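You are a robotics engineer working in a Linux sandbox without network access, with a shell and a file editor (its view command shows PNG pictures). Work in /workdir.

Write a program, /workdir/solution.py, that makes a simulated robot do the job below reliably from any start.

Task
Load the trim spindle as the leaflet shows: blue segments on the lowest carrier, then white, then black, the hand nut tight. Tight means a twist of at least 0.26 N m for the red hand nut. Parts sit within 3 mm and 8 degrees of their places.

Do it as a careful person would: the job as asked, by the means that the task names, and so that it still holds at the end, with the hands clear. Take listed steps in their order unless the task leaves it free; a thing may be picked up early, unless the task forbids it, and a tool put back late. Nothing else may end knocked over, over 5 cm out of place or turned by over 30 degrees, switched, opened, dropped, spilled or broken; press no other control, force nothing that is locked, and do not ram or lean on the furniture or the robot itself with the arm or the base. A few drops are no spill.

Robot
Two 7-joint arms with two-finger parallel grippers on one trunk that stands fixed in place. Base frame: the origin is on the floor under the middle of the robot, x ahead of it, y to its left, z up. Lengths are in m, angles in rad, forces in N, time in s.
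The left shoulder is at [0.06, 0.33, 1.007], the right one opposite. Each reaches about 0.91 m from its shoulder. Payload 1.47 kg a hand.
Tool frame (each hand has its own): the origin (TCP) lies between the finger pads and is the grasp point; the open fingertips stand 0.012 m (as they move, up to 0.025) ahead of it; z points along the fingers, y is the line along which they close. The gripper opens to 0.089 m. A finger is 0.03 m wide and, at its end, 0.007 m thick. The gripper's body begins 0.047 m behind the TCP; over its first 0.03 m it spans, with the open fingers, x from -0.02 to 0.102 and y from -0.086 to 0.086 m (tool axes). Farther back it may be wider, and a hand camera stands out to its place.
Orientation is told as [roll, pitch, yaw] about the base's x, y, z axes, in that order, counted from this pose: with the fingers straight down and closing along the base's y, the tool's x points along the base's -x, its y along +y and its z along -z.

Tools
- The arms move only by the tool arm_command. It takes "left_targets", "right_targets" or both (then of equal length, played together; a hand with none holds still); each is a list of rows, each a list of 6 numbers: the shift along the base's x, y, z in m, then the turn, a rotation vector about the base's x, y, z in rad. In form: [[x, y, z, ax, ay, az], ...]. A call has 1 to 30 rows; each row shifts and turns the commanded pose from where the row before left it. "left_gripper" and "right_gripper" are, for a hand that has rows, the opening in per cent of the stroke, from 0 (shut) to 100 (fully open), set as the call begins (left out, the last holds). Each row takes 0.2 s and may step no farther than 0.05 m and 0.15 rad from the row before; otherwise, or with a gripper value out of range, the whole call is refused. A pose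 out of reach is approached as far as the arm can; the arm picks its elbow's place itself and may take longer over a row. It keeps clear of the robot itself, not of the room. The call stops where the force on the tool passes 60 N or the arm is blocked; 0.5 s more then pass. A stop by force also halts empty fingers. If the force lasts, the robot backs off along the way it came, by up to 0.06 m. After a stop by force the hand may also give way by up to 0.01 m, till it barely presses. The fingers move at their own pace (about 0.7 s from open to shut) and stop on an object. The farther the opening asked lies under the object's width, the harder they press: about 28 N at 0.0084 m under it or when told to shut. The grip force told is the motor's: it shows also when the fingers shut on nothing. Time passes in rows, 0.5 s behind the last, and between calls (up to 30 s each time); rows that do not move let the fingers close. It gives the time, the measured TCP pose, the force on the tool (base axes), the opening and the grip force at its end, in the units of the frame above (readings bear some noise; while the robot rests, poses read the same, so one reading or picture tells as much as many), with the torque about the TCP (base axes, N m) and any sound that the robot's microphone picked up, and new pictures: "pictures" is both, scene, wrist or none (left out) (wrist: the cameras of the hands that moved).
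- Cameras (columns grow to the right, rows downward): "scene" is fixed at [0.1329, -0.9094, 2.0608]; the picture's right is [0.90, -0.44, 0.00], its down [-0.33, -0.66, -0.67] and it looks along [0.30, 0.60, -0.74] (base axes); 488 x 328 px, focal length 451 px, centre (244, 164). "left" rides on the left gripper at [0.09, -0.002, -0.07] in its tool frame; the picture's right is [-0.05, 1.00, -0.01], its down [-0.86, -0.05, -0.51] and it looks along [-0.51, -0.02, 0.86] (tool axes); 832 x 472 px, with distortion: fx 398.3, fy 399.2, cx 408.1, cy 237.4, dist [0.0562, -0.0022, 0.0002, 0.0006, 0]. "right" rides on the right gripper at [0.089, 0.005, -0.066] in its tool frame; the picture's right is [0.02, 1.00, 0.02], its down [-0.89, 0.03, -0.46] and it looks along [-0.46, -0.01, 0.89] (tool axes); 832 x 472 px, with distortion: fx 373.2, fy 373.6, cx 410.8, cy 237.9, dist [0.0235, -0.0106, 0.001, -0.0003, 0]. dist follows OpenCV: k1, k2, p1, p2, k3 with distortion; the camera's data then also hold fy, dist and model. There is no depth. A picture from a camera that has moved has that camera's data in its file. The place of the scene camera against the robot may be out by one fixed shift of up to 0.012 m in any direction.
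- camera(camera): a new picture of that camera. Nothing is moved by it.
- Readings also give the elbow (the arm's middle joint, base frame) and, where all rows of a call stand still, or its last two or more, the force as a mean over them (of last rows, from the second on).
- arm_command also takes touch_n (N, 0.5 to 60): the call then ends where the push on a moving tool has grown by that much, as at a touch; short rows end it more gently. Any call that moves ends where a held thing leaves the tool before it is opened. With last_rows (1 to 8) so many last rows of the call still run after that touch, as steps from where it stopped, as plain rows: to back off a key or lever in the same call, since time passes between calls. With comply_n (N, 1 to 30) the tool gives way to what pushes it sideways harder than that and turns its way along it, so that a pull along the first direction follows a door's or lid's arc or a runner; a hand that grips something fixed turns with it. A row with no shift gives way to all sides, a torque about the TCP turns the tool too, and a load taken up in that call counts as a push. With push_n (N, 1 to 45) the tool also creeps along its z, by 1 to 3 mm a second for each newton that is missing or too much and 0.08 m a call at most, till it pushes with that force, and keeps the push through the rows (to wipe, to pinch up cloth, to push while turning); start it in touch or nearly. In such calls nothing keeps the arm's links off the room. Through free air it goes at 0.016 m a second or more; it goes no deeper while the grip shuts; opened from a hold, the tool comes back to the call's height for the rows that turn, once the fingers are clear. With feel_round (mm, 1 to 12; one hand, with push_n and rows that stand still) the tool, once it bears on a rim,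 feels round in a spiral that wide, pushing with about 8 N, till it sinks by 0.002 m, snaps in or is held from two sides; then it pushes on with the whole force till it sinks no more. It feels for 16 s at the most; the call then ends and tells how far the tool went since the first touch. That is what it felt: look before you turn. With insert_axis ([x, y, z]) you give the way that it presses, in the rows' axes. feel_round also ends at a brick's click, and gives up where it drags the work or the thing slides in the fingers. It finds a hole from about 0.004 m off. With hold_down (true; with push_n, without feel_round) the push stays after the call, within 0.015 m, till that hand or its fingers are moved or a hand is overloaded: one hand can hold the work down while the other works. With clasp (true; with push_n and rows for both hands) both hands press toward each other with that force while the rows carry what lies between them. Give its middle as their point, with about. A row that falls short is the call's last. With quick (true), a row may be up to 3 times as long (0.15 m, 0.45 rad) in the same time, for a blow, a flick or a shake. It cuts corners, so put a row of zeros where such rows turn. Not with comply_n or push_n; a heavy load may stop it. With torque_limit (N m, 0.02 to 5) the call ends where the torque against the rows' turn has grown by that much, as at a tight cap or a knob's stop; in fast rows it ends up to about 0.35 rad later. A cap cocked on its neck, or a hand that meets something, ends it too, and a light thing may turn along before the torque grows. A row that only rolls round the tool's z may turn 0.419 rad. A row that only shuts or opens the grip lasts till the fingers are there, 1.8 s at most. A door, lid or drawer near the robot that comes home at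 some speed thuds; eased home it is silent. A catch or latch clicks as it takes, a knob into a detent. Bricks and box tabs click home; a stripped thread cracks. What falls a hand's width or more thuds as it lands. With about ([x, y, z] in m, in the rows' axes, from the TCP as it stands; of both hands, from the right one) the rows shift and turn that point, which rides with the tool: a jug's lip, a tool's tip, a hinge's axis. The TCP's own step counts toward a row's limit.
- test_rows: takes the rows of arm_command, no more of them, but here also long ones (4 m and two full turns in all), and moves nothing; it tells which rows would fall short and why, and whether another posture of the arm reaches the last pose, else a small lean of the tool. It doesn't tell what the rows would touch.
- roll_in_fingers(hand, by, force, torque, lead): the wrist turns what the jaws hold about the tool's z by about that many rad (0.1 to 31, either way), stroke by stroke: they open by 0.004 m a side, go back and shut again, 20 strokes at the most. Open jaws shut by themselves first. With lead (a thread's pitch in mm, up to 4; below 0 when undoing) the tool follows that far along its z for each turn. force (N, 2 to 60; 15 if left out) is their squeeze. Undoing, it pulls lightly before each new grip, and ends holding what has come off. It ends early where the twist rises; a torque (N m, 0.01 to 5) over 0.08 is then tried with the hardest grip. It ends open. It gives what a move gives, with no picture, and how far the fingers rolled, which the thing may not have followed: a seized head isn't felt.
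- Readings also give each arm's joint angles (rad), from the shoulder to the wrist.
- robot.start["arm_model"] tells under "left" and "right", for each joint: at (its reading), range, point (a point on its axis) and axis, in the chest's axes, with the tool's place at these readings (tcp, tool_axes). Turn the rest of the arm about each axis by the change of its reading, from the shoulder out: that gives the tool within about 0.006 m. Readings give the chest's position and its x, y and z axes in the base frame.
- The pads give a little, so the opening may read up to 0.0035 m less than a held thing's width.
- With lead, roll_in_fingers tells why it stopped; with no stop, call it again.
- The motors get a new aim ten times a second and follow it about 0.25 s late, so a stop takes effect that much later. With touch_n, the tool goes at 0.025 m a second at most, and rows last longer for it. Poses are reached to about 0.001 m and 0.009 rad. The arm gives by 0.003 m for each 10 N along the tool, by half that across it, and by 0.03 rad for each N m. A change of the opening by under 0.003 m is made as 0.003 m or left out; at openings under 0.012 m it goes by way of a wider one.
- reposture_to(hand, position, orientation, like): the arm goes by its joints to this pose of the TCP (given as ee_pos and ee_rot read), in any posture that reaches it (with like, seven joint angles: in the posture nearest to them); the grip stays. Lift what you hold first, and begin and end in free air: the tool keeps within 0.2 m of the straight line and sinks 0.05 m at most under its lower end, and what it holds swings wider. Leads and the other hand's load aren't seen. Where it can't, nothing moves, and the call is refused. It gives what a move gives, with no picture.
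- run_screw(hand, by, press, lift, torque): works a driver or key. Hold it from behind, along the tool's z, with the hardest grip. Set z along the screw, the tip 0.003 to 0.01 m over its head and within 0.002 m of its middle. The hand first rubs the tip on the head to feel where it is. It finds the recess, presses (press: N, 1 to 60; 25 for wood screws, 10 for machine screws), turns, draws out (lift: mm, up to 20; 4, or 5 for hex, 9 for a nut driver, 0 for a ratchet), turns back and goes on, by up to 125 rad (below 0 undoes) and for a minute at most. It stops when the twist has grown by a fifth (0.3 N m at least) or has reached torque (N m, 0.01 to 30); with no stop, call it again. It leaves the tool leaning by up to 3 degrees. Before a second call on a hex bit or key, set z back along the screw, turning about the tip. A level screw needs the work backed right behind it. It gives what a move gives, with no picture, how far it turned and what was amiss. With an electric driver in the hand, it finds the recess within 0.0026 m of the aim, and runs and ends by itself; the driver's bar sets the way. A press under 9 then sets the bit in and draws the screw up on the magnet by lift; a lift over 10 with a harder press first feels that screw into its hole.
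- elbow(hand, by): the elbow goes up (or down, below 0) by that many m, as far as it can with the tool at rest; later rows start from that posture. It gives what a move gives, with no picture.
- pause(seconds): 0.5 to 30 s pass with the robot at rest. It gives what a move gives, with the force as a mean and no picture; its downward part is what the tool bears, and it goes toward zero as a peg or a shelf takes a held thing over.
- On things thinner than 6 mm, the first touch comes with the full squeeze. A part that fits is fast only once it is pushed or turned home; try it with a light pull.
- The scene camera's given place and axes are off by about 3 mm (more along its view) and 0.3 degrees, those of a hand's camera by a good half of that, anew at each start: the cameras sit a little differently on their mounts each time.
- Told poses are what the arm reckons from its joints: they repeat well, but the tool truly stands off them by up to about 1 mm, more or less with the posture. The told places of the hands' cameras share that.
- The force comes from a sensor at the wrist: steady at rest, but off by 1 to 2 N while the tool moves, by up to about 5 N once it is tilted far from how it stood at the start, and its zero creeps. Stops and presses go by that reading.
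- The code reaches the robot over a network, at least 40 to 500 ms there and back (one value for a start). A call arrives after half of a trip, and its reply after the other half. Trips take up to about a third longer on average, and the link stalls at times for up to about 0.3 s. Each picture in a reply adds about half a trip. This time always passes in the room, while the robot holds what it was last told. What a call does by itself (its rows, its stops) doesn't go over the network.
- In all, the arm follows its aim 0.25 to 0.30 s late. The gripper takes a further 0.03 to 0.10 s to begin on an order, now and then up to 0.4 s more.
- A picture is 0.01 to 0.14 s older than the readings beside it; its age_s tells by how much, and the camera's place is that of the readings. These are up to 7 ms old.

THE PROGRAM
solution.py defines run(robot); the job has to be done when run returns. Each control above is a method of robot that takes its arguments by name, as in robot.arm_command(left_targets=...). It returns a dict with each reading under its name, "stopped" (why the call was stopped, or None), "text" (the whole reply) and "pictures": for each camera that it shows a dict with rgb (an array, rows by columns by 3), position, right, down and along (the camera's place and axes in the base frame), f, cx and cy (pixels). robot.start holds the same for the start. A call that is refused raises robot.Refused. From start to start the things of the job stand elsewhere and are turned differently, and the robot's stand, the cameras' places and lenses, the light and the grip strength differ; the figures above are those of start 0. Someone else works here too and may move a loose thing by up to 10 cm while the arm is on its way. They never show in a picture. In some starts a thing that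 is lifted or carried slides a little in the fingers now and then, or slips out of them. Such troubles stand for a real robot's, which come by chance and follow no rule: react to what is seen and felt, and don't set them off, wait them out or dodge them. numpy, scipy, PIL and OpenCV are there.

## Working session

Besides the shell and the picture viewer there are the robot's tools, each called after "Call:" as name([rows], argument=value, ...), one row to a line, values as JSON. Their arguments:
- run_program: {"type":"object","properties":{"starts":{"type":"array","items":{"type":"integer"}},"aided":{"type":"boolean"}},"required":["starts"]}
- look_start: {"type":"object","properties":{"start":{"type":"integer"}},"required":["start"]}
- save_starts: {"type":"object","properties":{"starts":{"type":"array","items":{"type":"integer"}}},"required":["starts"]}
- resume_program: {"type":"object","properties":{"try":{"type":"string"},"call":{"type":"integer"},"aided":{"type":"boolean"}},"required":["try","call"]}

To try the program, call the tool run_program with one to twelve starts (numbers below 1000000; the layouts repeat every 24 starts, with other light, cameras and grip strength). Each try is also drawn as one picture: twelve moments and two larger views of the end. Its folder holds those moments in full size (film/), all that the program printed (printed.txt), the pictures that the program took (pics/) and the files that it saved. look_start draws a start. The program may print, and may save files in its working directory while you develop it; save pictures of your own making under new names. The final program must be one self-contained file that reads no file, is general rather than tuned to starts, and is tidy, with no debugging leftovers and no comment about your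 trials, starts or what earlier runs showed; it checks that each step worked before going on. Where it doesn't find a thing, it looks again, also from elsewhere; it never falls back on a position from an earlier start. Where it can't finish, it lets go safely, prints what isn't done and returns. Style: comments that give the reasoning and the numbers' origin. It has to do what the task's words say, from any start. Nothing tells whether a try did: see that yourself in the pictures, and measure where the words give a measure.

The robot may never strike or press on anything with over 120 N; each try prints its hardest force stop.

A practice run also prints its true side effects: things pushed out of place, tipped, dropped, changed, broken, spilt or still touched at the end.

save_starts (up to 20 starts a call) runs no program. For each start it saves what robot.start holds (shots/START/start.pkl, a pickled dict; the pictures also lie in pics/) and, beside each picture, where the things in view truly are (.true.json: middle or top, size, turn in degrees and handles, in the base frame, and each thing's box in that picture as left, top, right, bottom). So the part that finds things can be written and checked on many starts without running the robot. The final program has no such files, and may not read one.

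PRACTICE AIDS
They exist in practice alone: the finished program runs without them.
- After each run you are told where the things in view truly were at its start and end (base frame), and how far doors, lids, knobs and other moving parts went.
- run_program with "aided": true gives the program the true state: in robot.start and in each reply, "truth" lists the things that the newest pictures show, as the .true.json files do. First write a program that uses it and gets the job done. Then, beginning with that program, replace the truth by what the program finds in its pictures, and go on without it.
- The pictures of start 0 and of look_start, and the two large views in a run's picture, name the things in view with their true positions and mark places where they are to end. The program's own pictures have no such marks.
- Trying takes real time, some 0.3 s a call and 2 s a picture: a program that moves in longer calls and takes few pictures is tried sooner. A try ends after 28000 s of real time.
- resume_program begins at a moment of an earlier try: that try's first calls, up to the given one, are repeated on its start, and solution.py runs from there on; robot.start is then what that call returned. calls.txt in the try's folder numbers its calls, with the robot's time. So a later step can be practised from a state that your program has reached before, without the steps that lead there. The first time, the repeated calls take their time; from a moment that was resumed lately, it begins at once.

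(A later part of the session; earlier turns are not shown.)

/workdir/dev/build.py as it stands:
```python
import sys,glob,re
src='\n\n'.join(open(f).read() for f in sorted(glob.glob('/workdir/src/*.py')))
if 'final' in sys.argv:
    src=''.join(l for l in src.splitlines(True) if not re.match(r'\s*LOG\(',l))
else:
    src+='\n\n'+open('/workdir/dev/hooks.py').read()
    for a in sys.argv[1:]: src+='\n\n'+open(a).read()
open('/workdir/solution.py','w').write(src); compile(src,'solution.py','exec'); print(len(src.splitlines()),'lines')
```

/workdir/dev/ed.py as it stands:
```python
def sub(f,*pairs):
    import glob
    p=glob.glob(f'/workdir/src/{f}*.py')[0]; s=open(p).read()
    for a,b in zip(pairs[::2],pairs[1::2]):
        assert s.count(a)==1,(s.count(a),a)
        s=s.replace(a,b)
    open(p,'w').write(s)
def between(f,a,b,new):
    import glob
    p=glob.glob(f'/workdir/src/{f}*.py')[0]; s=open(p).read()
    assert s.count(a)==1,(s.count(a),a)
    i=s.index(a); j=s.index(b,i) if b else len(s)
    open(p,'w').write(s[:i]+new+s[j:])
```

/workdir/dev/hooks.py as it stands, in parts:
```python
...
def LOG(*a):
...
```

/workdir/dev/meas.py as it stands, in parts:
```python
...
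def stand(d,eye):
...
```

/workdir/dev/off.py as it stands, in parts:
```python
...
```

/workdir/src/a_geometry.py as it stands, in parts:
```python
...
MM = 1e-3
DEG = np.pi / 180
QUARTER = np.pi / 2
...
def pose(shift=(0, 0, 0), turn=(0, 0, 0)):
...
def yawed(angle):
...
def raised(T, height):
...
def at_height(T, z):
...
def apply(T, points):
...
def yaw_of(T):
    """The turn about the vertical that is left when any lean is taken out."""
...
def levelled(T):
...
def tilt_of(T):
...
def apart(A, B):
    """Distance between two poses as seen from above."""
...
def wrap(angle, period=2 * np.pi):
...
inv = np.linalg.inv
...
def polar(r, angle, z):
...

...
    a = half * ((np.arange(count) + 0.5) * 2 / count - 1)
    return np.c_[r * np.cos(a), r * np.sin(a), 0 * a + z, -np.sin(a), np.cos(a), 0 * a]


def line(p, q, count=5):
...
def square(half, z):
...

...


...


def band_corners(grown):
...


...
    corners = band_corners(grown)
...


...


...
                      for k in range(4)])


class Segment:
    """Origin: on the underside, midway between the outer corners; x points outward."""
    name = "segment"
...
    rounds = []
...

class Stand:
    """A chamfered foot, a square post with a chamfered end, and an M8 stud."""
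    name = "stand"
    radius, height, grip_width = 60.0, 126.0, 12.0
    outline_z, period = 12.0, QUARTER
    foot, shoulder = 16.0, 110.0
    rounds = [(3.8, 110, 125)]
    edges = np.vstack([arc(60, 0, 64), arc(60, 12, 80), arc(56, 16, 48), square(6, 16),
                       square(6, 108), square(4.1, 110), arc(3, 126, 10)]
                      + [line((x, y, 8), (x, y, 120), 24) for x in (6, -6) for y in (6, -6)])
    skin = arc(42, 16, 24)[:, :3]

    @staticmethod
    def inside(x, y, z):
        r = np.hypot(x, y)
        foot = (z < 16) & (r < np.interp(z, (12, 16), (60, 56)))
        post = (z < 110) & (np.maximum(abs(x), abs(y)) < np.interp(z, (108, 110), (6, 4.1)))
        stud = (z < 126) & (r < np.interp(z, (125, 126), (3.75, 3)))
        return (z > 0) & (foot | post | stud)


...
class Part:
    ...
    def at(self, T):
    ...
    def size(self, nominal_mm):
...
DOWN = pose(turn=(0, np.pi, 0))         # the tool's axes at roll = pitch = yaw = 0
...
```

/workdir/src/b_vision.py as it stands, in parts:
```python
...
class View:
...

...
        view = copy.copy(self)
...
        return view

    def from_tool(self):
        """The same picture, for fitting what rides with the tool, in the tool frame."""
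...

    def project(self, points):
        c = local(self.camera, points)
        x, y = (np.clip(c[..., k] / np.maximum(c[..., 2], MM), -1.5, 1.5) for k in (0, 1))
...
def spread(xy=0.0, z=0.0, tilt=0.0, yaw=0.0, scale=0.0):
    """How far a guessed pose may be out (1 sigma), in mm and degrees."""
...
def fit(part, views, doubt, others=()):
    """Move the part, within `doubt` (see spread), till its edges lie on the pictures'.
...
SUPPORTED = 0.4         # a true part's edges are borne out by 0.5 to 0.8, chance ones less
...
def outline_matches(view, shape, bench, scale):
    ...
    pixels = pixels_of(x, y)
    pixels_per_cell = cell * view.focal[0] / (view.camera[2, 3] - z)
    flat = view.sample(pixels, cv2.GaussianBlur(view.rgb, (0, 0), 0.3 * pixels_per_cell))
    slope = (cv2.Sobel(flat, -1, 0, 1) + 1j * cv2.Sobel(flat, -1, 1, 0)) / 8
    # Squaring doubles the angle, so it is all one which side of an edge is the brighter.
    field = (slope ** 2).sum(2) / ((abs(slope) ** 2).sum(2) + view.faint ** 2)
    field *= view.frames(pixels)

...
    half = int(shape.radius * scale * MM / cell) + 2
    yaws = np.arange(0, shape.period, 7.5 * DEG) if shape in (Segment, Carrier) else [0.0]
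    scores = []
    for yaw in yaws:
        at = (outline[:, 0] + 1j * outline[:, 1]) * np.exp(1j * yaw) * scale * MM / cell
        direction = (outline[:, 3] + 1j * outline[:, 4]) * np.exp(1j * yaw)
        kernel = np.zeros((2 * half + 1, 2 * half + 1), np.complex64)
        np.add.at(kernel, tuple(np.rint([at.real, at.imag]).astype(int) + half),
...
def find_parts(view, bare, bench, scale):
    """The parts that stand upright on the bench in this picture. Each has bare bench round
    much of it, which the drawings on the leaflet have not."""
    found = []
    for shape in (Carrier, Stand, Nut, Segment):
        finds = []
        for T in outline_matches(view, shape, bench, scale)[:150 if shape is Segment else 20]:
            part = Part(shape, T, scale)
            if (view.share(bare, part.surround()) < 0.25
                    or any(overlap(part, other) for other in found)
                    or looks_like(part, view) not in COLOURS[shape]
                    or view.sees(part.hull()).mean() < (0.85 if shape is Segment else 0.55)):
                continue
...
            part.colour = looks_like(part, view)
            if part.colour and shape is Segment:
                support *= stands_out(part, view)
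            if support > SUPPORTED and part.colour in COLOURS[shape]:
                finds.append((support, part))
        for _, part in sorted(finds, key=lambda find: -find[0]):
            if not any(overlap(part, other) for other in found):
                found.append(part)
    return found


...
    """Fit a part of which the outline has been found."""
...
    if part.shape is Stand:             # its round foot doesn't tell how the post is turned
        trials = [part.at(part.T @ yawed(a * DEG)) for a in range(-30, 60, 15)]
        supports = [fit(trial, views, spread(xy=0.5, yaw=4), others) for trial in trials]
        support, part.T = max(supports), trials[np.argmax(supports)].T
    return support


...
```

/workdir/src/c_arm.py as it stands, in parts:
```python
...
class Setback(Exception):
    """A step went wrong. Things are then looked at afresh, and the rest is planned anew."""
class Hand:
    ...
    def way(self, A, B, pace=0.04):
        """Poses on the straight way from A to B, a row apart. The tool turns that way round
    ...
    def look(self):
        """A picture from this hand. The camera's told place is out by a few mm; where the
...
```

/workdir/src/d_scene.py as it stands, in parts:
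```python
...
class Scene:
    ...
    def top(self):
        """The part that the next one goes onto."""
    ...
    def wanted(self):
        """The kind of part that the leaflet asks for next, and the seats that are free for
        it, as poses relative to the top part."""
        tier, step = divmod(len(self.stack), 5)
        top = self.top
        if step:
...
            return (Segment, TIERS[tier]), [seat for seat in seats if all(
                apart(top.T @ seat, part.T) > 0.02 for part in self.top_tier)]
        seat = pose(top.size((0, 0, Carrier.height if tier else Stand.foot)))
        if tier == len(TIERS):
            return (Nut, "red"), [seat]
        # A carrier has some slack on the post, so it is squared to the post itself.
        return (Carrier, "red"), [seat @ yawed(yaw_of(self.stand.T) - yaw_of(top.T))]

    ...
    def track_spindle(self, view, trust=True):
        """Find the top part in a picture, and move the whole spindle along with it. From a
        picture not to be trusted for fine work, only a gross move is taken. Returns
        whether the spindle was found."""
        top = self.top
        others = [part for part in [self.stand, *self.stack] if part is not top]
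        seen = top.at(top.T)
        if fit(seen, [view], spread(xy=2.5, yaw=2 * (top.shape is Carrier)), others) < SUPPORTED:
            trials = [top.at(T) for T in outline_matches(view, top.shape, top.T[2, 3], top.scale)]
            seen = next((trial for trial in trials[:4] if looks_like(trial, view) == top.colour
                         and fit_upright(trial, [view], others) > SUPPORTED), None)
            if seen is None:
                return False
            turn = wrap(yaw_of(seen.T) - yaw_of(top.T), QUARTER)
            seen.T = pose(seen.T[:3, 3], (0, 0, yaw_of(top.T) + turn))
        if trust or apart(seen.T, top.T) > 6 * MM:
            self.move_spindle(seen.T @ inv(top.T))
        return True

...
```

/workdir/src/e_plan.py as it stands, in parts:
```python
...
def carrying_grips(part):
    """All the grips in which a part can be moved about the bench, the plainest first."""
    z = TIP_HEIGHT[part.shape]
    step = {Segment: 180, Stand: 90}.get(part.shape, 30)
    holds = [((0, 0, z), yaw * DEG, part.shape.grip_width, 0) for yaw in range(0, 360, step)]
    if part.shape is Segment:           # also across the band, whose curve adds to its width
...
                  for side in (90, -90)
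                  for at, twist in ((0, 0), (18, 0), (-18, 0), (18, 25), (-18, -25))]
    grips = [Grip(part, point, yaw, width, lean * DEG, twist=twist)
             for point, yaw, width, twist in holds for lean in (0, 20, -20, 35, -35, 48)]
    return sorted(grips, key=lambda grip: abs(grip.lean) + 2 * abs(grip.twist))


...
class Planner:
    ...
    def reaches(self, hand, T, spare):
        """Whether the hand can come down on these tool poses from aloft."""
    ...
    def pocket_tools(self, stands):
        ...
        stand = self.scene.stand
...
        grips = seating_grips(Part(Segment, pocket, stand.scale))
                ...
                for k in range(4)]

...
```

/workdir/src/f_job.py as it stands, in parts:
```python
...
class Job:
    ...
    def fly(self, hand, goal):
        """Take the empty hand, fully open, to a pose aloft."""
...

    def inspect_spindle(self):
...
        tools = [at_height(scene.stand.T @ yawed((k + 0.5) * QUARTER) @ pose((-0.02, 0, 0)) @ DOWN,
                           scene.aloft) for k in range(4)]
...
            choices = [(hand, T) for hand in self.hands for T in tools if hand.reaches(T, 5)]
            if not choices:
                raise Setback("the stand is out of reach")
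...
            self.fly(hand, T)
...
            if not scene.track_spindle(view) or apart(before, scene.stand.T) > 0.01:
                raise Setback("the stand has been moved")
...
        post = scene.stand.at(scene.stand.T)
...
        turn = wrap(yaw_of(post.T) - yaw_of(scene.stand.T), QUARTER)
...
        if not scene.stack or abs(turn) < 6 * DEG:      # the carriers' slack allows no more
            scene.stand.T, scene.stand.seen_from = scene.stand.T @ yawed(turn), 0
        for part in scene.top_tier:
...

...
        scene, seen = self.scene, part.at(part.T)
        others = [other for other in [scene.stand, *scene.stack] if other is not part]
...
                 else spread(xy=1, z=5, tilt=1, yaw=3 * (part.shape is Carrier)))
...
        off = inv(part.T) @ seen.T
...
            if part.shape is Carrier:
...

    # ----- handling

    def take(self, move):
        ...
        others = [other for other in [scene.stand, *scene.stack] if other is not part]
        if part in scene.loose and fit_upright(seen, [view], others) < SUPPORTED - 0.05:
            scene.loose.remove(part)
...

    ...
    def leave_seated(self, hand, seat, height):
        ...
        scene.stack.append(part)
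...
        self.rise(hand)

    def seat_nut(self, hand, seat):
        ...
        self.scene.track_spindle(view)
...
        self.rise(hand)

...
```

View /workdir/dev/m1.png

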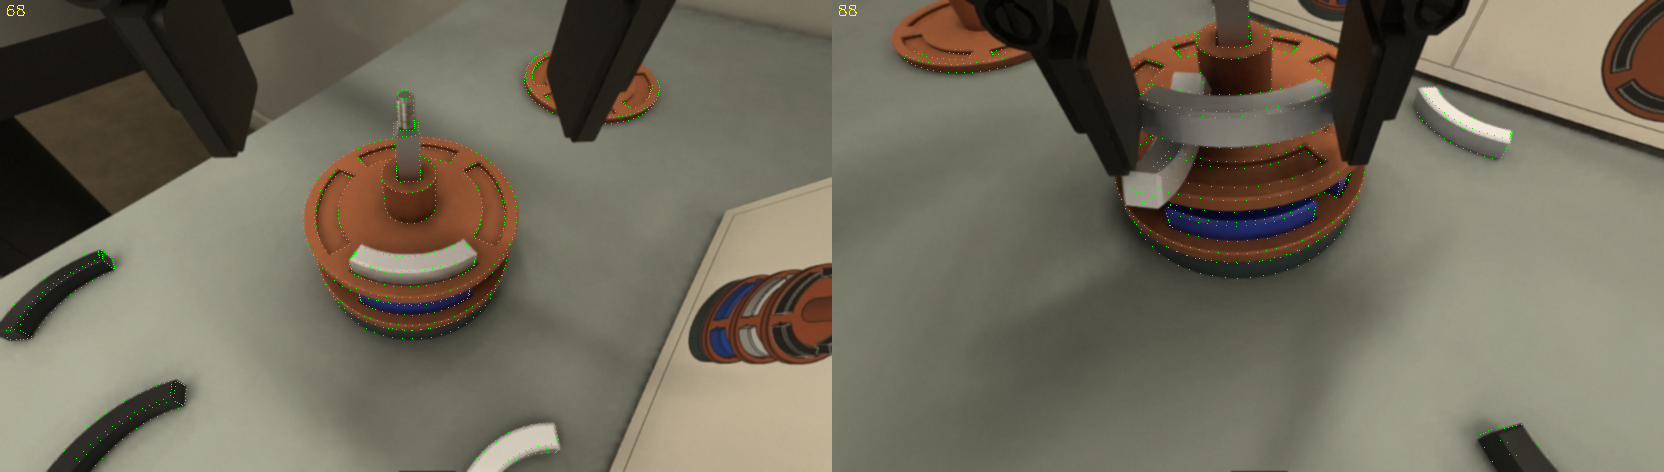

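```bash
cd /workdir/dev && python - <<'EOF'
from ed import *
between('a','# A segment is a band 10.7','class Stand:','''# A segment is a band 10.9 wide round a radius of 52.1. Its end faces stand at 31 degrees
# to its middle and 2.65 off its centre, which lies 47.9 behind the outer corners.
BAND_RADIUS, BAND_HALF, END_ANGLE, END_OFFSET, BAND_CENTRE = 52.1, 5.45, 31 * DEG, 2.65, -47.9


def on_band(angle, z, outward=0.0):
    return np.add(polar(BAND_RADIUS + outward, angle, z), (BAND_CENTRE, 0, 0))


def band_corners(grown):
    """The inner and outer corner: angle, and distance from the band's middle line."""
    return [(END_ANGLE + np.arcsin((END_OFFSET + grown) / (BAND_RADIUS + out)), out)
            for out in (-BAND_HALF - grown, BAND_HALF + grown)]


def band(grown, z):
    corners = band_corners(grown)
    sides = np.vstack([arc(BAND_RADIUS + out, z, 16, 0.95 * a) for a, out in corners])
    sides[:, 0] += BAND_CENTRE
    ends = [line(*[on_band(s * a, z, out) for a, out in corners]) for s in (1, -1)]
    return np.vstack([sides, *ends])


def outside_band(x, y):
    r, angle = np.hypot(x - BAND_CENTRE, y), np.arctan2(abs(y), x - BAND_CENTRE)
    return np.maximum(abs(r - BAND_RADIUS) - BAND_HALF, r * np.sin(angle - END_ANGLE) - END_OFFSET)


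def fourfold(edges):
    return np.vstack([apply(yawed(k * QUARTER), edges.reshape(-1, 3)).reshape(-1, 6)
                      for k in range(4)])


class Segment:
    """Origin: on the underside, midway between the outer corners; x points outward."""
    name = "segment"
    radius, height, grip_width = 33.0, 12.9, 63.0
    outline_z, period = 11.25, 2 * np.pi    # above the outline it has a chamfer
    rounds = []
    edges = np.vstack([band(0, 0), band(0, 11.25), band(-0.95, 12.9)]
                      + [line(on_band(s * a, 0, out), on_band(s * a, 11.25, out))
                         for a, out in band_corners(0) for s in (1, -1)])
    skin = np.array([on_band(a * DEG, 12.9) for a in range(-28, 29, 4)])
    chamfer = band(-0.6, 12.35)[:, :3]
    # Two rings close round it, so that from any side one of them isn't hidden by it.
    halo = np.array([band(5, z)[:, :3] for z in (0, 12)])

    @staticmethod
    def inside(x, y, z):
        return (z > 0) & (z < 12.9) & (outside_band(x, y) < np.interp(z, (11.25, 12.9), (0, -0.95)))


class Carrier:
    """A plate with four pockets, each a segment's band grown by its play, and a round hub
    with a square bore."""
    name = "carrier"
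    radius, height, grip_width = 61.9, 32.0, 30.0
    outline_z, period = 6.1, QUARTER
    pocket, play = (44.45, 0, 3.1), 1.2     # where the origin of a seated segment lies
    rounds = [(14.75, 6.1, 31.2)]
    edges = np.vstack([arc(61.9, 0, 72), arc(61.9, 6.1, 96), arc(14.6, 6.1, 24),
                       arc(14.95, 31.2, 32), square(6.4, 31.2),
                       fourfold(np.vstack([band(play, 3), band(play, 0)]) + (*pocket, 0, 0, 0))])
    skin = arc(34, 6.1, 24)[:, :3]

    @staticmethod
    def inside(x, y, z):
        r, out, aside = np.hypot(x, y), np.maximum(abs(x), abs(y)), np.minimum(abs(x), abs(y))
        in_pocket = outside_band(out - Carrier.pocket[0], aside) < Carrier.play
        plate = (r < 61.9) & (z < np.where(in_pocket, 3.1, 6.1))
        return (z > 0) & (plate | (r < 14.55) & (z < 31.2)) & (out > 6.4)


''')
sub('a','''def arc(r, z, count, half=np.pi, middle=0.0):
    a = middle + half''','''def arc(r, z, count, half=np.pi):
    a = half''')
sub('b','''    outline = shape.edges[(shape.edges[:, 2] == shape.outline_z) & (shape.edges[:, 5] == 0)]''','''    outline = shape.edges[np.isclose(shape.edges[:, [2, 5]], (shape.outline_z, 0)).all(1)]''')
sub('d','pocket = pose(top.size((CHORD_X, 0, Carrier.pocket_floor)))\n            seats = [yawed(k * QUARTER) @ pocket for k in range(4)]','seats = [yawed(k * QUARTER) @ pose(top.size(Carrier.pocket)) for k in range(4)]')
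sub('e','''        holds += [(np.subtract(polar(BAND_RADIUS - 1, at * DEG, z), (CHORD_X, 0, 0)),
                   (at + side) * DEG, 2 * BAND_HALF + 2, twist * DEG) for side in (90, -90)
''','''        holds += [(on_band(at * DEG, z, -1), (at + side) * DEG, 2 * BAND_HALF + 2, twist * DEG)
                  for side in (90, -90)
''','pocket = pose(stand.size((CHORD_X, 0, Stand.foot + Carrier.pocket_floor)))','pocket = raised(pose(stand.size(Carrier.pocket)), stand.size(Stand.foot))')
between('f','    def inspect_spindle(self):','    # ----- handling','''    def inspect_spindle(self):
        """Look at the spindle from aloft, across two corners of its post. This tells how the
        post is turned, and how high the parts on top sit."""
        scene, views = self.scene, []
        tools = [at_height(scene.stand.T @ yawed((k + 0.5) * QUARTER) @ pose((-0.02, 0, 0)) @ DOWN,
                           scene.aloft) for k in range(4)]
        for _ in range(2):
            choices = [(hand, T) for hand in self.hands for T in tools if hand.reaches(T, 5)]
            if not choices:
                raise Setback("the stand is out of reach")
            hand, T = min(choices, key=lambda c: 30 * c[0].parked + len(c[0].way(c[0].T, c[1])))
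            tools = [other for other in tools if other is not T]
            self.fly(hand, T)
            view, before = hand.look(), scene.stand.T
            if not scene.track_spindle(view) or apart(before, scene.stand.T) > 0.01:
                raise Setback("the stand has been moved")
            # The pictures disagree a little on where the spindle is; the last one holds.
            views = [earlier.moved(scene.stand.T @ inv(before)) for earlier in views] + [view]
        post = scene.stand.at(scene.stand.T)
        fit_upright(post, views, scene.stack)
        turn = wrap(yaw_of(post.T) - yaw_of(scene.stand.T), QUARTER)
        LOG("post", turn / DEG, [round(wrap(yaw_of(c.T) - yaw_of(post.T), QUARTER) / DEG, 1) for c in scene.carriers])
        if not scene.stack or abs(turn) < 6 * DEG:      # the carriers' slack allows no more
            scene.stand.T, scene.stand.seen_from = scene.stand.T @ yawed(turn), 0
        for part in scene.top_tier:
            self.check_seated(part, views)

    def check_seated(self, part, views):
        """Take a part off the books of the spindle unless the pictures show it in its seat.
        On a pocket's rim a segment would stand 3 mm high, or lean by 9 degrees; it is too
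        small for one picture to tell its height."""
        scene, seen = self.scene, part.at(part.T)
        others = [other for other in [scene.stand, *scene.stack] if other is not part]
        doubt = (spread(xy=1.5, z=2 * (len(views) > 1), tilt=4, yaw=3) if part.shape is Segment
                 else spread(xy=1, z=5, tilt=1, yaw=3 * (part.shape is Carrier)))
        support = fit(seen, views, doubt, others)
        there = support > SUPPORTED - 0.05
        off = inv(part.T) @ seen.T
        LOG("seated", part, support, off)
        if (there and apart(seen.T, part.T) < 2.6 * MM and off[2, 3] < 2 * MM
                and tilt_of(off) < 6 * DEG):
            if part.shape is Carrier:
                part.T = at_height(levelled(seen.T), part.T[2, 3])
            return
        scene.stack.remove(part)
        if there:
            scene.loose.append(seen.at(levelled(seen.T)))
        raise Setback(f"the {part} is not in its seat")

''')
sub('f','self.check_seated(part, view)\n        self.rise','self.check_seated(part, [view])\n        self.rise','self.check_seated(nut, view)','self.check_seated(nut, [view])','fit_upright(seen, view, others)','fit_upright(seen, [view], others)')
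sub('b','''    def from_tool(self):
        """The same picture, for fitting what rides with the tool, in the tool frame."""
        view = copy.copy(self)
        view.camera, view.tool, view.held = inv(self.tool) @ self.camera, np.eye(4), []
        return view
''','''    def moved(self, change):
        view = copy.copy(self)
        view.camera, view.tool, view.held = change @ self.camera, change @ self.tool, []
        return view

    def from_tool(self):
        """The same picture, for fitting what rides with the tool, in the tool frame."""
        return self.moved(inv(self.tool))
''','def fit_upright(part, view, others=()):','def fit_upright(part, views, others=()):','support = fit(part, [view], spread(xy=2, yaw=3 if part.shape.period else 0), others)','support = fit(part, views, spread(xy=2, yaw=3 if part.shape.period else 0), others)',
'fit(trial, [view], spread(xy=0.5, yaw=4), others)','fit(trial, views, spread(xy=0.5, yaw=4), others)','support = fit_upright(part, view)','support = fit_upright(part, [view])')
sub('d','fit_upright(trial, view)','fit_upright(trial, [view], others)')
EOF
grep -n "CHORD\|POCKET_PLAY\|pocket_floor" ../src/*.py; python build.py
```

```text
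1683 lines
```

Call:
run_program(starts=[1,3], aided=true)

```text
start 1: the program ran to its end; ended at 1172 s after 592 calls; force stops 0; side effects: carrier is still touched; picture: runs/012_start1/film.png
truly, at the start (base frame, m): spindle stand middle [0.682, 0.172, 0.81], turned -87.0 degrees; trim carrier middle [0.573, 0.345, 0.762], turned -85.0 degrees; blue trim segment middle [0.629, -0.183, 0.752], turned 87.0 degrees; blue trim segment middle [0.617, 0.021, 0.752], turned -90.0 degrees; blue trim segment middle [0.541, -0.151, 0.752], turned -78.0 degrees; blue trim segment middle [0.692, -0.181, 0.752], turned -60.0 degrees; trim carrier middle [0.729, 0.323, 0.762], turned -90.0 degrees; white trim segment middle [0.809, -0.107, 0.752], turned 118.0 degrees; white trim segment middle [0.787, 0.035, 0.752], turned 93.0 degrees; white trim segment middle [0.68, 0.059, 0.752], turned 103.0 degrees; white trim segment middle [0.651, -0.066, 0.752], turned -33.0 degrees; trim carrier middle [0.625, 0.53, 0.762], turned -120.0 degrees; black trim segment middle [0.711, -0.034, 0.752], turned 94.0 degrees; black trim segment middle [0.562, 0.039, 0.752], turned 114.0 degrees; black trim segment middle [0.746, 0.002, 0.752], turned 93.0 degrees; black trim segment middle [0.562, -0.062, 0.752], turned 98.0 degrees
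truly, at the end (base frame, m): spindle stand middle [0.633, 0.168, 0.81], turned -67.0 degrees; trim carrier middle [0.633, 0.168, 0.778], turned -69.0 degrees; blue trim segment middle [0.629, -0.183, 0.752], turned 87.0 degrees; blue trim segment middle [0.617, 0.021, 0.752], turned -90.0 degrees; blue trim segment middle [0.541, -0.151, 0.752], turned -78.0 degrees; blue trim segment middle [0.692, -0.181, 0.752], turned -60.0 degrees; trim carrier middle [0.341, 0.33, 1.015], turned 0.0 degrees; white trim segment middle [0.809, -0.107, 0.752], turned 118.0 degrees; white trim segment middle [0.787, 0.035, 0.752], turned 93.0 degrees; white trim segment middle [0.68, 0.059, 0.752], turned 103.0 degrees; white trim segment middle [0.651, -0.066, 0.752], turned -33.0 degrees; trim carrier middle [0.625, 0.53, 0.762], turned -120.0 degrees; black trim segment middle [0.711, -0.034, 0.752], turned 94.0 degrees; black trim segment middle [0.562, 0.039, 0.752], turned 114.0 degrees; black trim segment middle [0.746, 0.002, 0.752], turned 93.0 degrees; black trim segment middle [0.562, -0.062, 0.752], turned 98.0 degrees
Setback: the left arm fell short.
Setback: the stand has been moved.
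Setback: the stand has been moved.
Setback: the stand has been moved.
Setback: the stand has been moved.
Setback: the stand has been moved.
Setback: the fingers have no proper hold of the carrier.
Setback: the stand has been moved.
Setback: the stand has been moved.
Setback: the stand has been moved.
Setback: the stand has been moved.
Setback: the stand has been moved.
Not finished: too many tries have brought nothing.

start 3: the program ran to its end; ended at 892 s after 437 calls; force stops 0; side effects: spindle nut went on too early; picture: runs/012_start3/film.png
truly, at the start (base frame, m): spindle stand middle [0.733, 0.073, 0.795], turned -107.0 degrees; trim carrier middle [0.607, 0.204, 0.748], turned -100.0 degrees; blue trim segment middle [0.721, -0.312, 0.739], turned -84.0 degrees; blue trim segment middle [0.537, -0.296, 0.739], turned -78.0 degrees; blue trim segment middle [0.613, -0.301, 0.739], turned -53.0 degrees; blue trim segment middle [0.788, -0.314, 0.739], turned 117.0 degrees; trim carrier middle [0.766, 0.216, 0.748], turned -92.0 degrees; white trim segment middle [0.646, -0.048, 0.739], turned -97.0 degrees; white trim segment middle [0.558, -0.037, 0.739], turned 66.0 degrees; white trim segment middle [0.693, -0.163, 0.739], turned -62.0 degrees; white trim segment middle [0.589, -0.163, 0.739], turned 33.0 degrees; trim carrier middle [0.736, 0.373, 0.748], turned -102.0 degrees; black trim segment middle [0.531, -0.144, 0.739], turned -72.0 degrees; black trim segment middle [0.692, -0.098, 0.739], turned -67.0 degrees; black trim segment middle [0.769, -0.195, 0.739], turned -69.0 degrees; black trim segment middle [0.744, -0.091, 0.739], turned 58.0 degrees
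truly, at the end (base frame, m): spindle stand middle [0.601, 0.074, 0.795], turned -81.0 degrees; trim carrier middle [0.601, 0.074, 0.764], turned -79.0 degrees; blue trim segment middle [0.594, 0.117, 0.759], turned 10.0 degrees; blue trim segment middle [0.644, 0.082, 0.759], turned -80.0 degrees; trim carrier middle [0.766, 0.216, 0.748], turned -92.0 degrees; white trim segment middle [0.608, 0.03, 0.79], turned -171.0 degrees; white trim segment middle [0.594, 0.117, 0.79], turned 9.0 degrees; white trim segment middle [0.558, 0.067, 0.79], turned 99.0 degrees; white trim segment middle [0.718, 0.122, 0.742], turned -43.0 degrees; trim carrier middle [0.602, 0.074, 0.796], turned -171.0 degrees; black trim segment middle [0.531, -0.144, 0.739], turned -72.0 degrees; black trim segment middle [0.692, -0.098, 0.739], turned -67.0 degrees; black trim segment middle [0.769, -0.195, 0.739], turned -69.0 degrees; black trim segment middle [0.744, -0.091, 0.739], turned 58.0 degrees; red hand nut middle [0.585, -0.094, 0.742], turned -121.0 degrees; runner block middle [0.599, -0.372, 0.743], turned -142.0 degrees
Setback: the blue segment is not in its seat.
Setback: the stand has been moved.
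Setback: the white segment slipped out of the fingers.
Setback: the white segment is not in its seat.
Setback: the stand has been moved.
Setback: the white segment is not where it was.
Not finished: no white segment is to be found.
```

```bash
cd /workdir && head -24 runs/012_start1/log.txt | cut -c1-150; echo; grep -v "at9" runs/012_start3/log.txt | cut -c1-150
```

```text
  39.9 v7 tri 0.7442 1.016 []
  50.3 v7 felt 0.7451 1.017
  50.3 v7 MOVE stand at [0.682, 0.174] 2 left lean 0 w 12 tw 0 -> [0.64, 0.17] 27
  79.0 v10 post -0.9534 []
  79.0 v10 MOVE carrier at [0.573, 0.344] 5 left lean 0 w 31 tw 0 SEAT
  92.6 v12 held carrier [0.56 0.53] [-0.5 -0.  -0.1]mm [-0.   0.1 -0.4]deg
  92.6 v12 top stand True [-0.   0.4  0. ]mm [ 0.  0. -0.]deg
  96.2 v12 down carrier stopped in row 7 (left hand): the force on the tool changed by as much as was asked; the commanded pose now lies on the row's 
 114.7 v12 down carrier None [ -8.6   3.7 -26.2]mm [ 0.2  0.8 -0.1]deg
 117.4 v12 PRINT Setback: the left arm fell short.
 193.5 v30 post -2.089 []
 193.5 v30 MOVE carrier at [0.728, 0.324] -0 left lean 0 w 31 tw 0 SEAT
 208.2 v32 held carrier [0.57 0.54] [ 0.1  0.2 -0.9]mm [0.  0.  0.1]deg
 208.2 v32 top stand False [-0. -0.  0.]mm [0. 0. 0.]deg
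 208.2 v32 PRINT Setback: the stand has been moved.
 212.3 v33 held carrier [0.54 0.51] [ 0.   0.5 -1.2]mm [0.  0.2 0. ]deg
 293.9 v51 post -0.001062 []
 293.9 v51 MOVE carrier at [0.697, 0.307] 23 left lean 0 w 31 tw 0 SEAT
 307.8 v53 held carrier [0.57 0.55] [-0.2  1.1 -0.9]mm [-0.  -0.  -0.4]deg
 307.8 v53 top stand False [0. 0. 0.]mm [0. 0. 0.]deg
 307.8 v53 PRINT Setback: the stand has been moved.
 312.2 v54 held carrier [0.55 0.51] [-0.5 -0.3  0.3]mm [-0.  -0.1  0.2]deg
 386.1 v72 post -0.3931 []
 386.1 v72 MOVE carrier at [0.696, 0.307] 23 left lean 0 w 31 tw 0 SEAT

  40.0 v7 tri 0.7319 0.9919 []
  50.1 v7 felt 0.7312 0.993
  50.1 v7 MOVE nut at [0.559, 0.105] 0 left lean 0 w 37 tw 0 -> [0.584, -0.094] 0
  69.0 v9 held nut [0.59 0.63] [-2.   0.1  1.9]mm [ 0.2  0.7 -0. ]deg
  74.6 v9 MOVE stand at [0.734, 0.072] -16 left lean 20 w 12 tw 0 -> [0.6, 0.074] 9
 107.6 v12 post 0.3677 []
 107.6 v12 MOVE carrier at [0.608, 0.203] 80 left lean 0 w 30 tw 0 SEAT
 120.5 v14 held carrier [0.55 0.52] [-0.4 -0.   1.1]mm [-0.3 -0.1  0.1]deg
 120.5 v14 top stand True [-0.2  0.4  0. ]mm [0. 0. 0.]deg
 124.2 v14 down carrier stopped in row 6 (left hand): the force on the tool changed by as much as was asked; the commanded pose now lies on the row's 
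 134.7 v14 down carrier stopped in row 2 (left hand): it sank and bears again, or is held from two sides; the commanded pose is now the measured one [
 136.9 v15 seated carrier 0.6719 [ 0.  -0.4  1. ]mm [-0.1  0.  -2.2]deg
 136.9 v15 MOVE blue segment at [0.613, -0.301] 38 right lean -7 w 63 tw 0 SEAT
 154.8 v17 held blue segment [0.53 0.54] [-4.5  2.8 -2.8]mm [ 0.8 -0.   1.8]deg
 154.8 v17 top carrier True [ 0.8 -0.3  0. ]mm [ 0.   0.  -0.5]deg
 155.9 v18 held blue segment [0.56 0.59] [-0.5 -2.  -0.6]mm [-0.8 -0.1 -0.5]deg
 155.9 v18 top carrier True [-0.   0.2  0. ]mm [0.  0.  0.1]deg
 160.0 v18 down blue segment True [-0.4  0.4  0. ]mm [-0.2  0.   0.1]deg
 162.5 v19 seated blue segment 0.6376 [-0.3 -0.1  0. ]mm [ 0.8 -0.9 -1.6]deg
 164.1 v19 MOVE blue segment at [0.536, -0.295] 12 right lean 0 w 13 tw 0 -> [0.568, -0.286] 72
 178.8 v21 held blue segment [0.66 0.63] [ 0.7  0.4 -0.1]mm [ 0.4 -0.  -2.1]deg
 183.4 v21 MOVE blue segment at [0.567, -0.286] 72 right lean -7 w 63 tw 0 SEAT
 201.2 v23 held blue segment [0.53 0.51] [-0.5  0.3 -0.4]mm [ 0.  -0.9  0.3]deg
 201.2 v23 top carrier True [-0.4  0.6  0. ]mm [ 0.   0.  -0.5]deg
 205.1 v23 down blue segment True [-1.   0.7 -1.9]mm [-0.4  0.1 -0.1]deg
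 221.2 v23 felt blue segment stopped in row 2 (right hand): it sank and bears again, or is held from two sides; the commanded pose is now the measured
 223.0 v24 seated blue segment 0.5707 [ 0.4  0.7 -0. ]mm [ 0.9 -1.2 -0.8]deg
 224.6 v24 MOVE blue segment at [0.722, -0.313] 6 right lean 20 w 13 tw 0 -> [0.632, 0.194] 96
 245.8 v26 held blue segment [0.56 0.62] [-2.   0.4 -2.6]mm [ 6.5  5.  -2.4]deg
 250.3 v26 MOVE blue segment at [0.631, 0.193] 95 left lean -7 w 63 tw 0 SEAT
 267.8 v28 held blue segment [0.55 0.55] [-2.3  0.3 -0.4]mm [0.3 1.4 0.1]deg
 267.8 v28 top carrier True [-2.3  1.5  0. ]mm [0.  0.  0.6]deg
 271.9 v28 down blue segment True [-0.4  0.5 -0.2]mm [ 0.2 -0.2  0.3]deg
 273.7 v29 seated blue segment 0.745 [-0.3 -1.2 -0. ]mm [-1.5 -0.2  1. ]deg
 275.1 v29 MOVE blue segment at [0.788, -0.313] -153 right lean -20 w 13 tw 0 -> [0.616, 0.21] -63
 296.5 v31 held blue segment [0.61 0.62] [-0.7  2.4 -1.1]mm [ 0.2  1.1 -3.2]deg
 301.2 v31 MOVE blue segment at [0.616, 0.21] -64 left lean -7 w 63 tw 0 SEAT
 320.0 v33 held blue segment [0.52 0.49] [-0.1  0.5 -0.3]mm [ 0.1 -0.4  0.3]deg
 320.0 v33 top carrier True [1.8 1.7 0. ]mm [ 0.   0.  -0.4]deg
 323.9 v33 down blue segment True [ 0.2 -0.2 -1.5]mm [ 0.2 -0.1  0.4]deg
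 325.9 v34 seated blue segment 0.5754 [-0.5 -0.5  0. ]mm [-0.6 -0.5  0.1]deg
 335.8 v36 post -3.344 [np.float64(1.2)]
 335.8 v36 seated blue segment 0.5208 [ 3.9 -2.   3.9]mm [ 0.3 -1.1 -1.8]deg
 335.8 v36 PRINT Setback: the blue segment is not in its seat.
 340.8 v37 MOVE blue segment at [0.609, 0.027] -81 left lean -20 w 63 tw 0 -> [0.632, 0.194] -81
 358.0 v39 held blue segment [0.52 0.54] [-2.3 -0.2 -1.6]mm [ 0.2 -0.2 -0.8]deg
 363.4 v39 MOVE blue segment at [0.632, 0.195] -81 left lean -7 w 63 tw 0 SEAT
 377.1 v41 held blue segment [0.55 0.55] [-2.1 -0.  -0.8]mm [ 0.3  0.4 -0.5]deg
 377.1 v41 top carrier True [1.7 0.9 0. ]mm [ 0.   0.  -0.6]deg
 381.1 v41 down blue segment True [-0.4 -0.2 -1.1]mm [-0.1  0.5 -0.1]deg
 383.4 v42 seated blue segment 0.6842 [ 0.6 -0.7 -0. ]mm [-0.7 -0.7  0.2]deg
 392.9 v44 post 0.6723 [np.float64(0.5)]
 392.9 v44 seated blue segment 0.5886 [0.7 0.1 1.2]mm [-1.  -0.3  0.2]deg
 392.9 v44 seated blue segment 0.6046 [ 0.8 -0.2  0.5]mm [0.7 0.3 0.6]deg
 392.9 v44 seated blue segment 0.5337 [-0.1 -0.6  1.8]mm [ 0.6 -1.6 -0.8]deg
 392.9 v44 seated blue segment 0.5512 [ 0.5 -0.5  1.8]mm [ 0.6 -1.2 -0.6]deg
 392.9 v44 MOVE carrier at [0.738, 0.375] 78 left lean 0 w 30 tw 0 SEAT
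 407.6 v46 held carrier [0.58 0.55] [ 0.6 -0.4  1.2]mm [ 0.  -0.  -0.1]deg
 407.6 v46 top carrier True [-0.5 -0.5  0. ]mm [0.  0.  0.3]deg
 413.5 v46 down carrier None [ 0.5  0.2 -1.2]mm [-0.3 -0.  -0.1]deg
 415.9 v47 seated carrier 0.6544 [ 0.  -0.3  1.5]mm [-0.  -0.1  0.4]deg
 415.9 v47 MOVE white segment at [0.557, -0.038] 156 left lean 0 w 13 tw 0 -> [0.552, -0.046] 96
 430.9 v49 held white segment [0.62 0.62] [ 0.1 -0.7  0.5]mm [ 0.2  0.9 -0. ]deg
 436.5 v49 MOVE white segment at [0.552, -0.046] 96 left lean 0 w 63 tw 0 SEAT
 451.8 v51 held white segment [0.62 0.6 ] [-1.2  0.1 -0.4]mm [ 0.1 -0.1  0. ]deg
 451.8 v51 top carrier True [-0.2 -1.1  0. ]mm [ 0.   0.  -0.1]deg
 455.8 v51 down white segment True [-0.2 -0.1 -0.3]mm [-0.1 -0.   0.1]deg
 457.8 v52 seated white segment 0.7682 [-0.9 -0.5 -0. ]mm [-0.3  0.3  0.1]deg
 459.0 v52 MOVE white segment at [0.646, -0.049] -8 right lean 0 w 13 tw 0 -> [0.68, -0.03] -98
 483.4 v54 held white segment [0.64 0.63] [ 0.2 -0.3 -0.3]mm [ 0.   0.2 -1.6]deg
 488.1 v54 MOVE white segment at [0.68, -0.031] -98 right lean 0 w 63 tw 0 SEAT
 506.8 v56 held white segment [0.55 0.55] [-0.7 -0.2 -1.4]mm [-0.6  1.   0.5]deg
 506.8 v56 top carrier False [0. 0. 0.]mm [0. 0. 0.]deg
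 506.8 v56 PRINT Setback: the stand has been moved.
 511.5 v57 held white segment [0.57 0.58] [-1.  -0.6 -1. ]mm [-0.2 -0.5 -0.6]deg
 531.5 v61 MOVE white segment at [0.681, -0.015] -79 right lean -7 w 63 tw 0 SEAT
 549.3 v63 held white segment [0.5  0.51] [-1.7 -0.  -1.4]mm [-0.3  1.1  0.3]deg
 549.3 v63 top carrier True [0.4 3.  0. ]mm [ 0.   0.  -0.1]deg
 553.3 v63 down white segment True [-1.3  0.  -0.4]mm [-0.1 -0.2  0.1]deg
 555.2 v64 seated white segment 0.6165 [-1.5  0.6 -0. ]mm [ 0.7 -0.3 -0.4]deg
 556.4 v64 MOVE white segment at [0.588, -0.162] 122 right lean 0 w 13 tw 0 -> [0.6, -0.174] 122
 569.1 v66 held white segment [0.65 0.63] [ 0.3  0.3 -0.1]mm [ 0.3 -0.3 -0.9]deg
 573.7 v66 MOVE white segment at [0.6, -0.174] 122 right lean 0 w 63 tw 0 SEAT
 586.6 v67 PRINT Setback: the white segment slipped out of the fingers.
 617.8 v75 MOVE white segment at [0.609, -0.22] 112 right lean 0 w 63 tw 0 SEAT
 637.9 v77 held white segment [0.31 0.36] [-4.1 -1.9 -1.5]mm [ 3.   8.4 -0.1]deg
 637.9 v77 top carrier True [ 0.5 -0.5  0. ]mm [ 0.   0.  -0.9]deg
 639.1 v78 held white segment [0.46 0.42] [ 0.9  0.3 -0.3]mm [-0.   0.5 -0.3]deg
 639.1 v78 top carrier True [-0.9 -0.3  0. ]mm [0.  0.  0.1]deg
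 643.3 v78 down white segment True [0.3 0.6 0.4]mm [-0.1  0.2 -0.3]deg
 645.8 v79 seated white segment 0.4163 [0.5 2.5 0. ]mm [ 3.6 -6.9  0.7]deg
 645.8 v79 PRINT Setback: the white segment is not in its seat.
 663.3 v83 MOVE white segment at [0.558, 0.065] -171 left lean 0 w 63 tw 0 SEAT
 687.7 v85 held white segment [0.29 0.3 ] [-0.3 -0.3  0.9]mm [ 2.4 -2.6  0.1]deg
 687.7 v85 top carrier False [-0.  0.  0.]mm [ 0.  0. -0.]deg
 687.7 v85 PRINT Setback: the stand has been moved.
 693.3 v86 held white segment [0.3  0.28] [-0.6 -0.1  0.1]mm [0.1 0.4 0.1]deg
 701.0 v87 MOVE white segment at [0.712, 0.114] 54 left lean 0 w 63 tw 0 -> [0.648, 0.194] 24
 709.0 v88 PRINT Setback: the white segment is not where it was.
 776.6 v104 MOVE white segment at [0.692, -0.163] 28 right lean 0 w 13 tw 0 -> [0.68, -0.19] 28
 793.5 v106 held white segment [0.68 0.64] [ 0.3 -0.3 -0.2]mm [ 0.1  0.2 -1.8]deg
 798.3 v106 MOVE white segment at [0.68, -0.189] 28 right lean 0 w 63 tw 0 SEAT
 817.1 v108 held white segment [0.49 0.55] [-2.7 -0.8 -2.4]mm [-0.3  0.1 -0.3]deg
 817.1 v108 top carrier True [ 0.1 -0.1  0. ]mm [ 0.   0.  -0.7]deg
 821.3 v108 down white segment True [-1.3  0.6  0.4]mm [ 0.   0.2 -0.1]deg
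 823.2 v109 seated white segment 0.5963 [-0.8  0.1 -0. ]mm [ 1.2 -0.5 -1.4]deg
 888.4 v125 PRINT Not finished: no white segment is to be found.
```

```bash
cd /workdir/dev && python show.py 012_start3 76r 77r 79r 85r 88r 56
```

```text
(no output)
```

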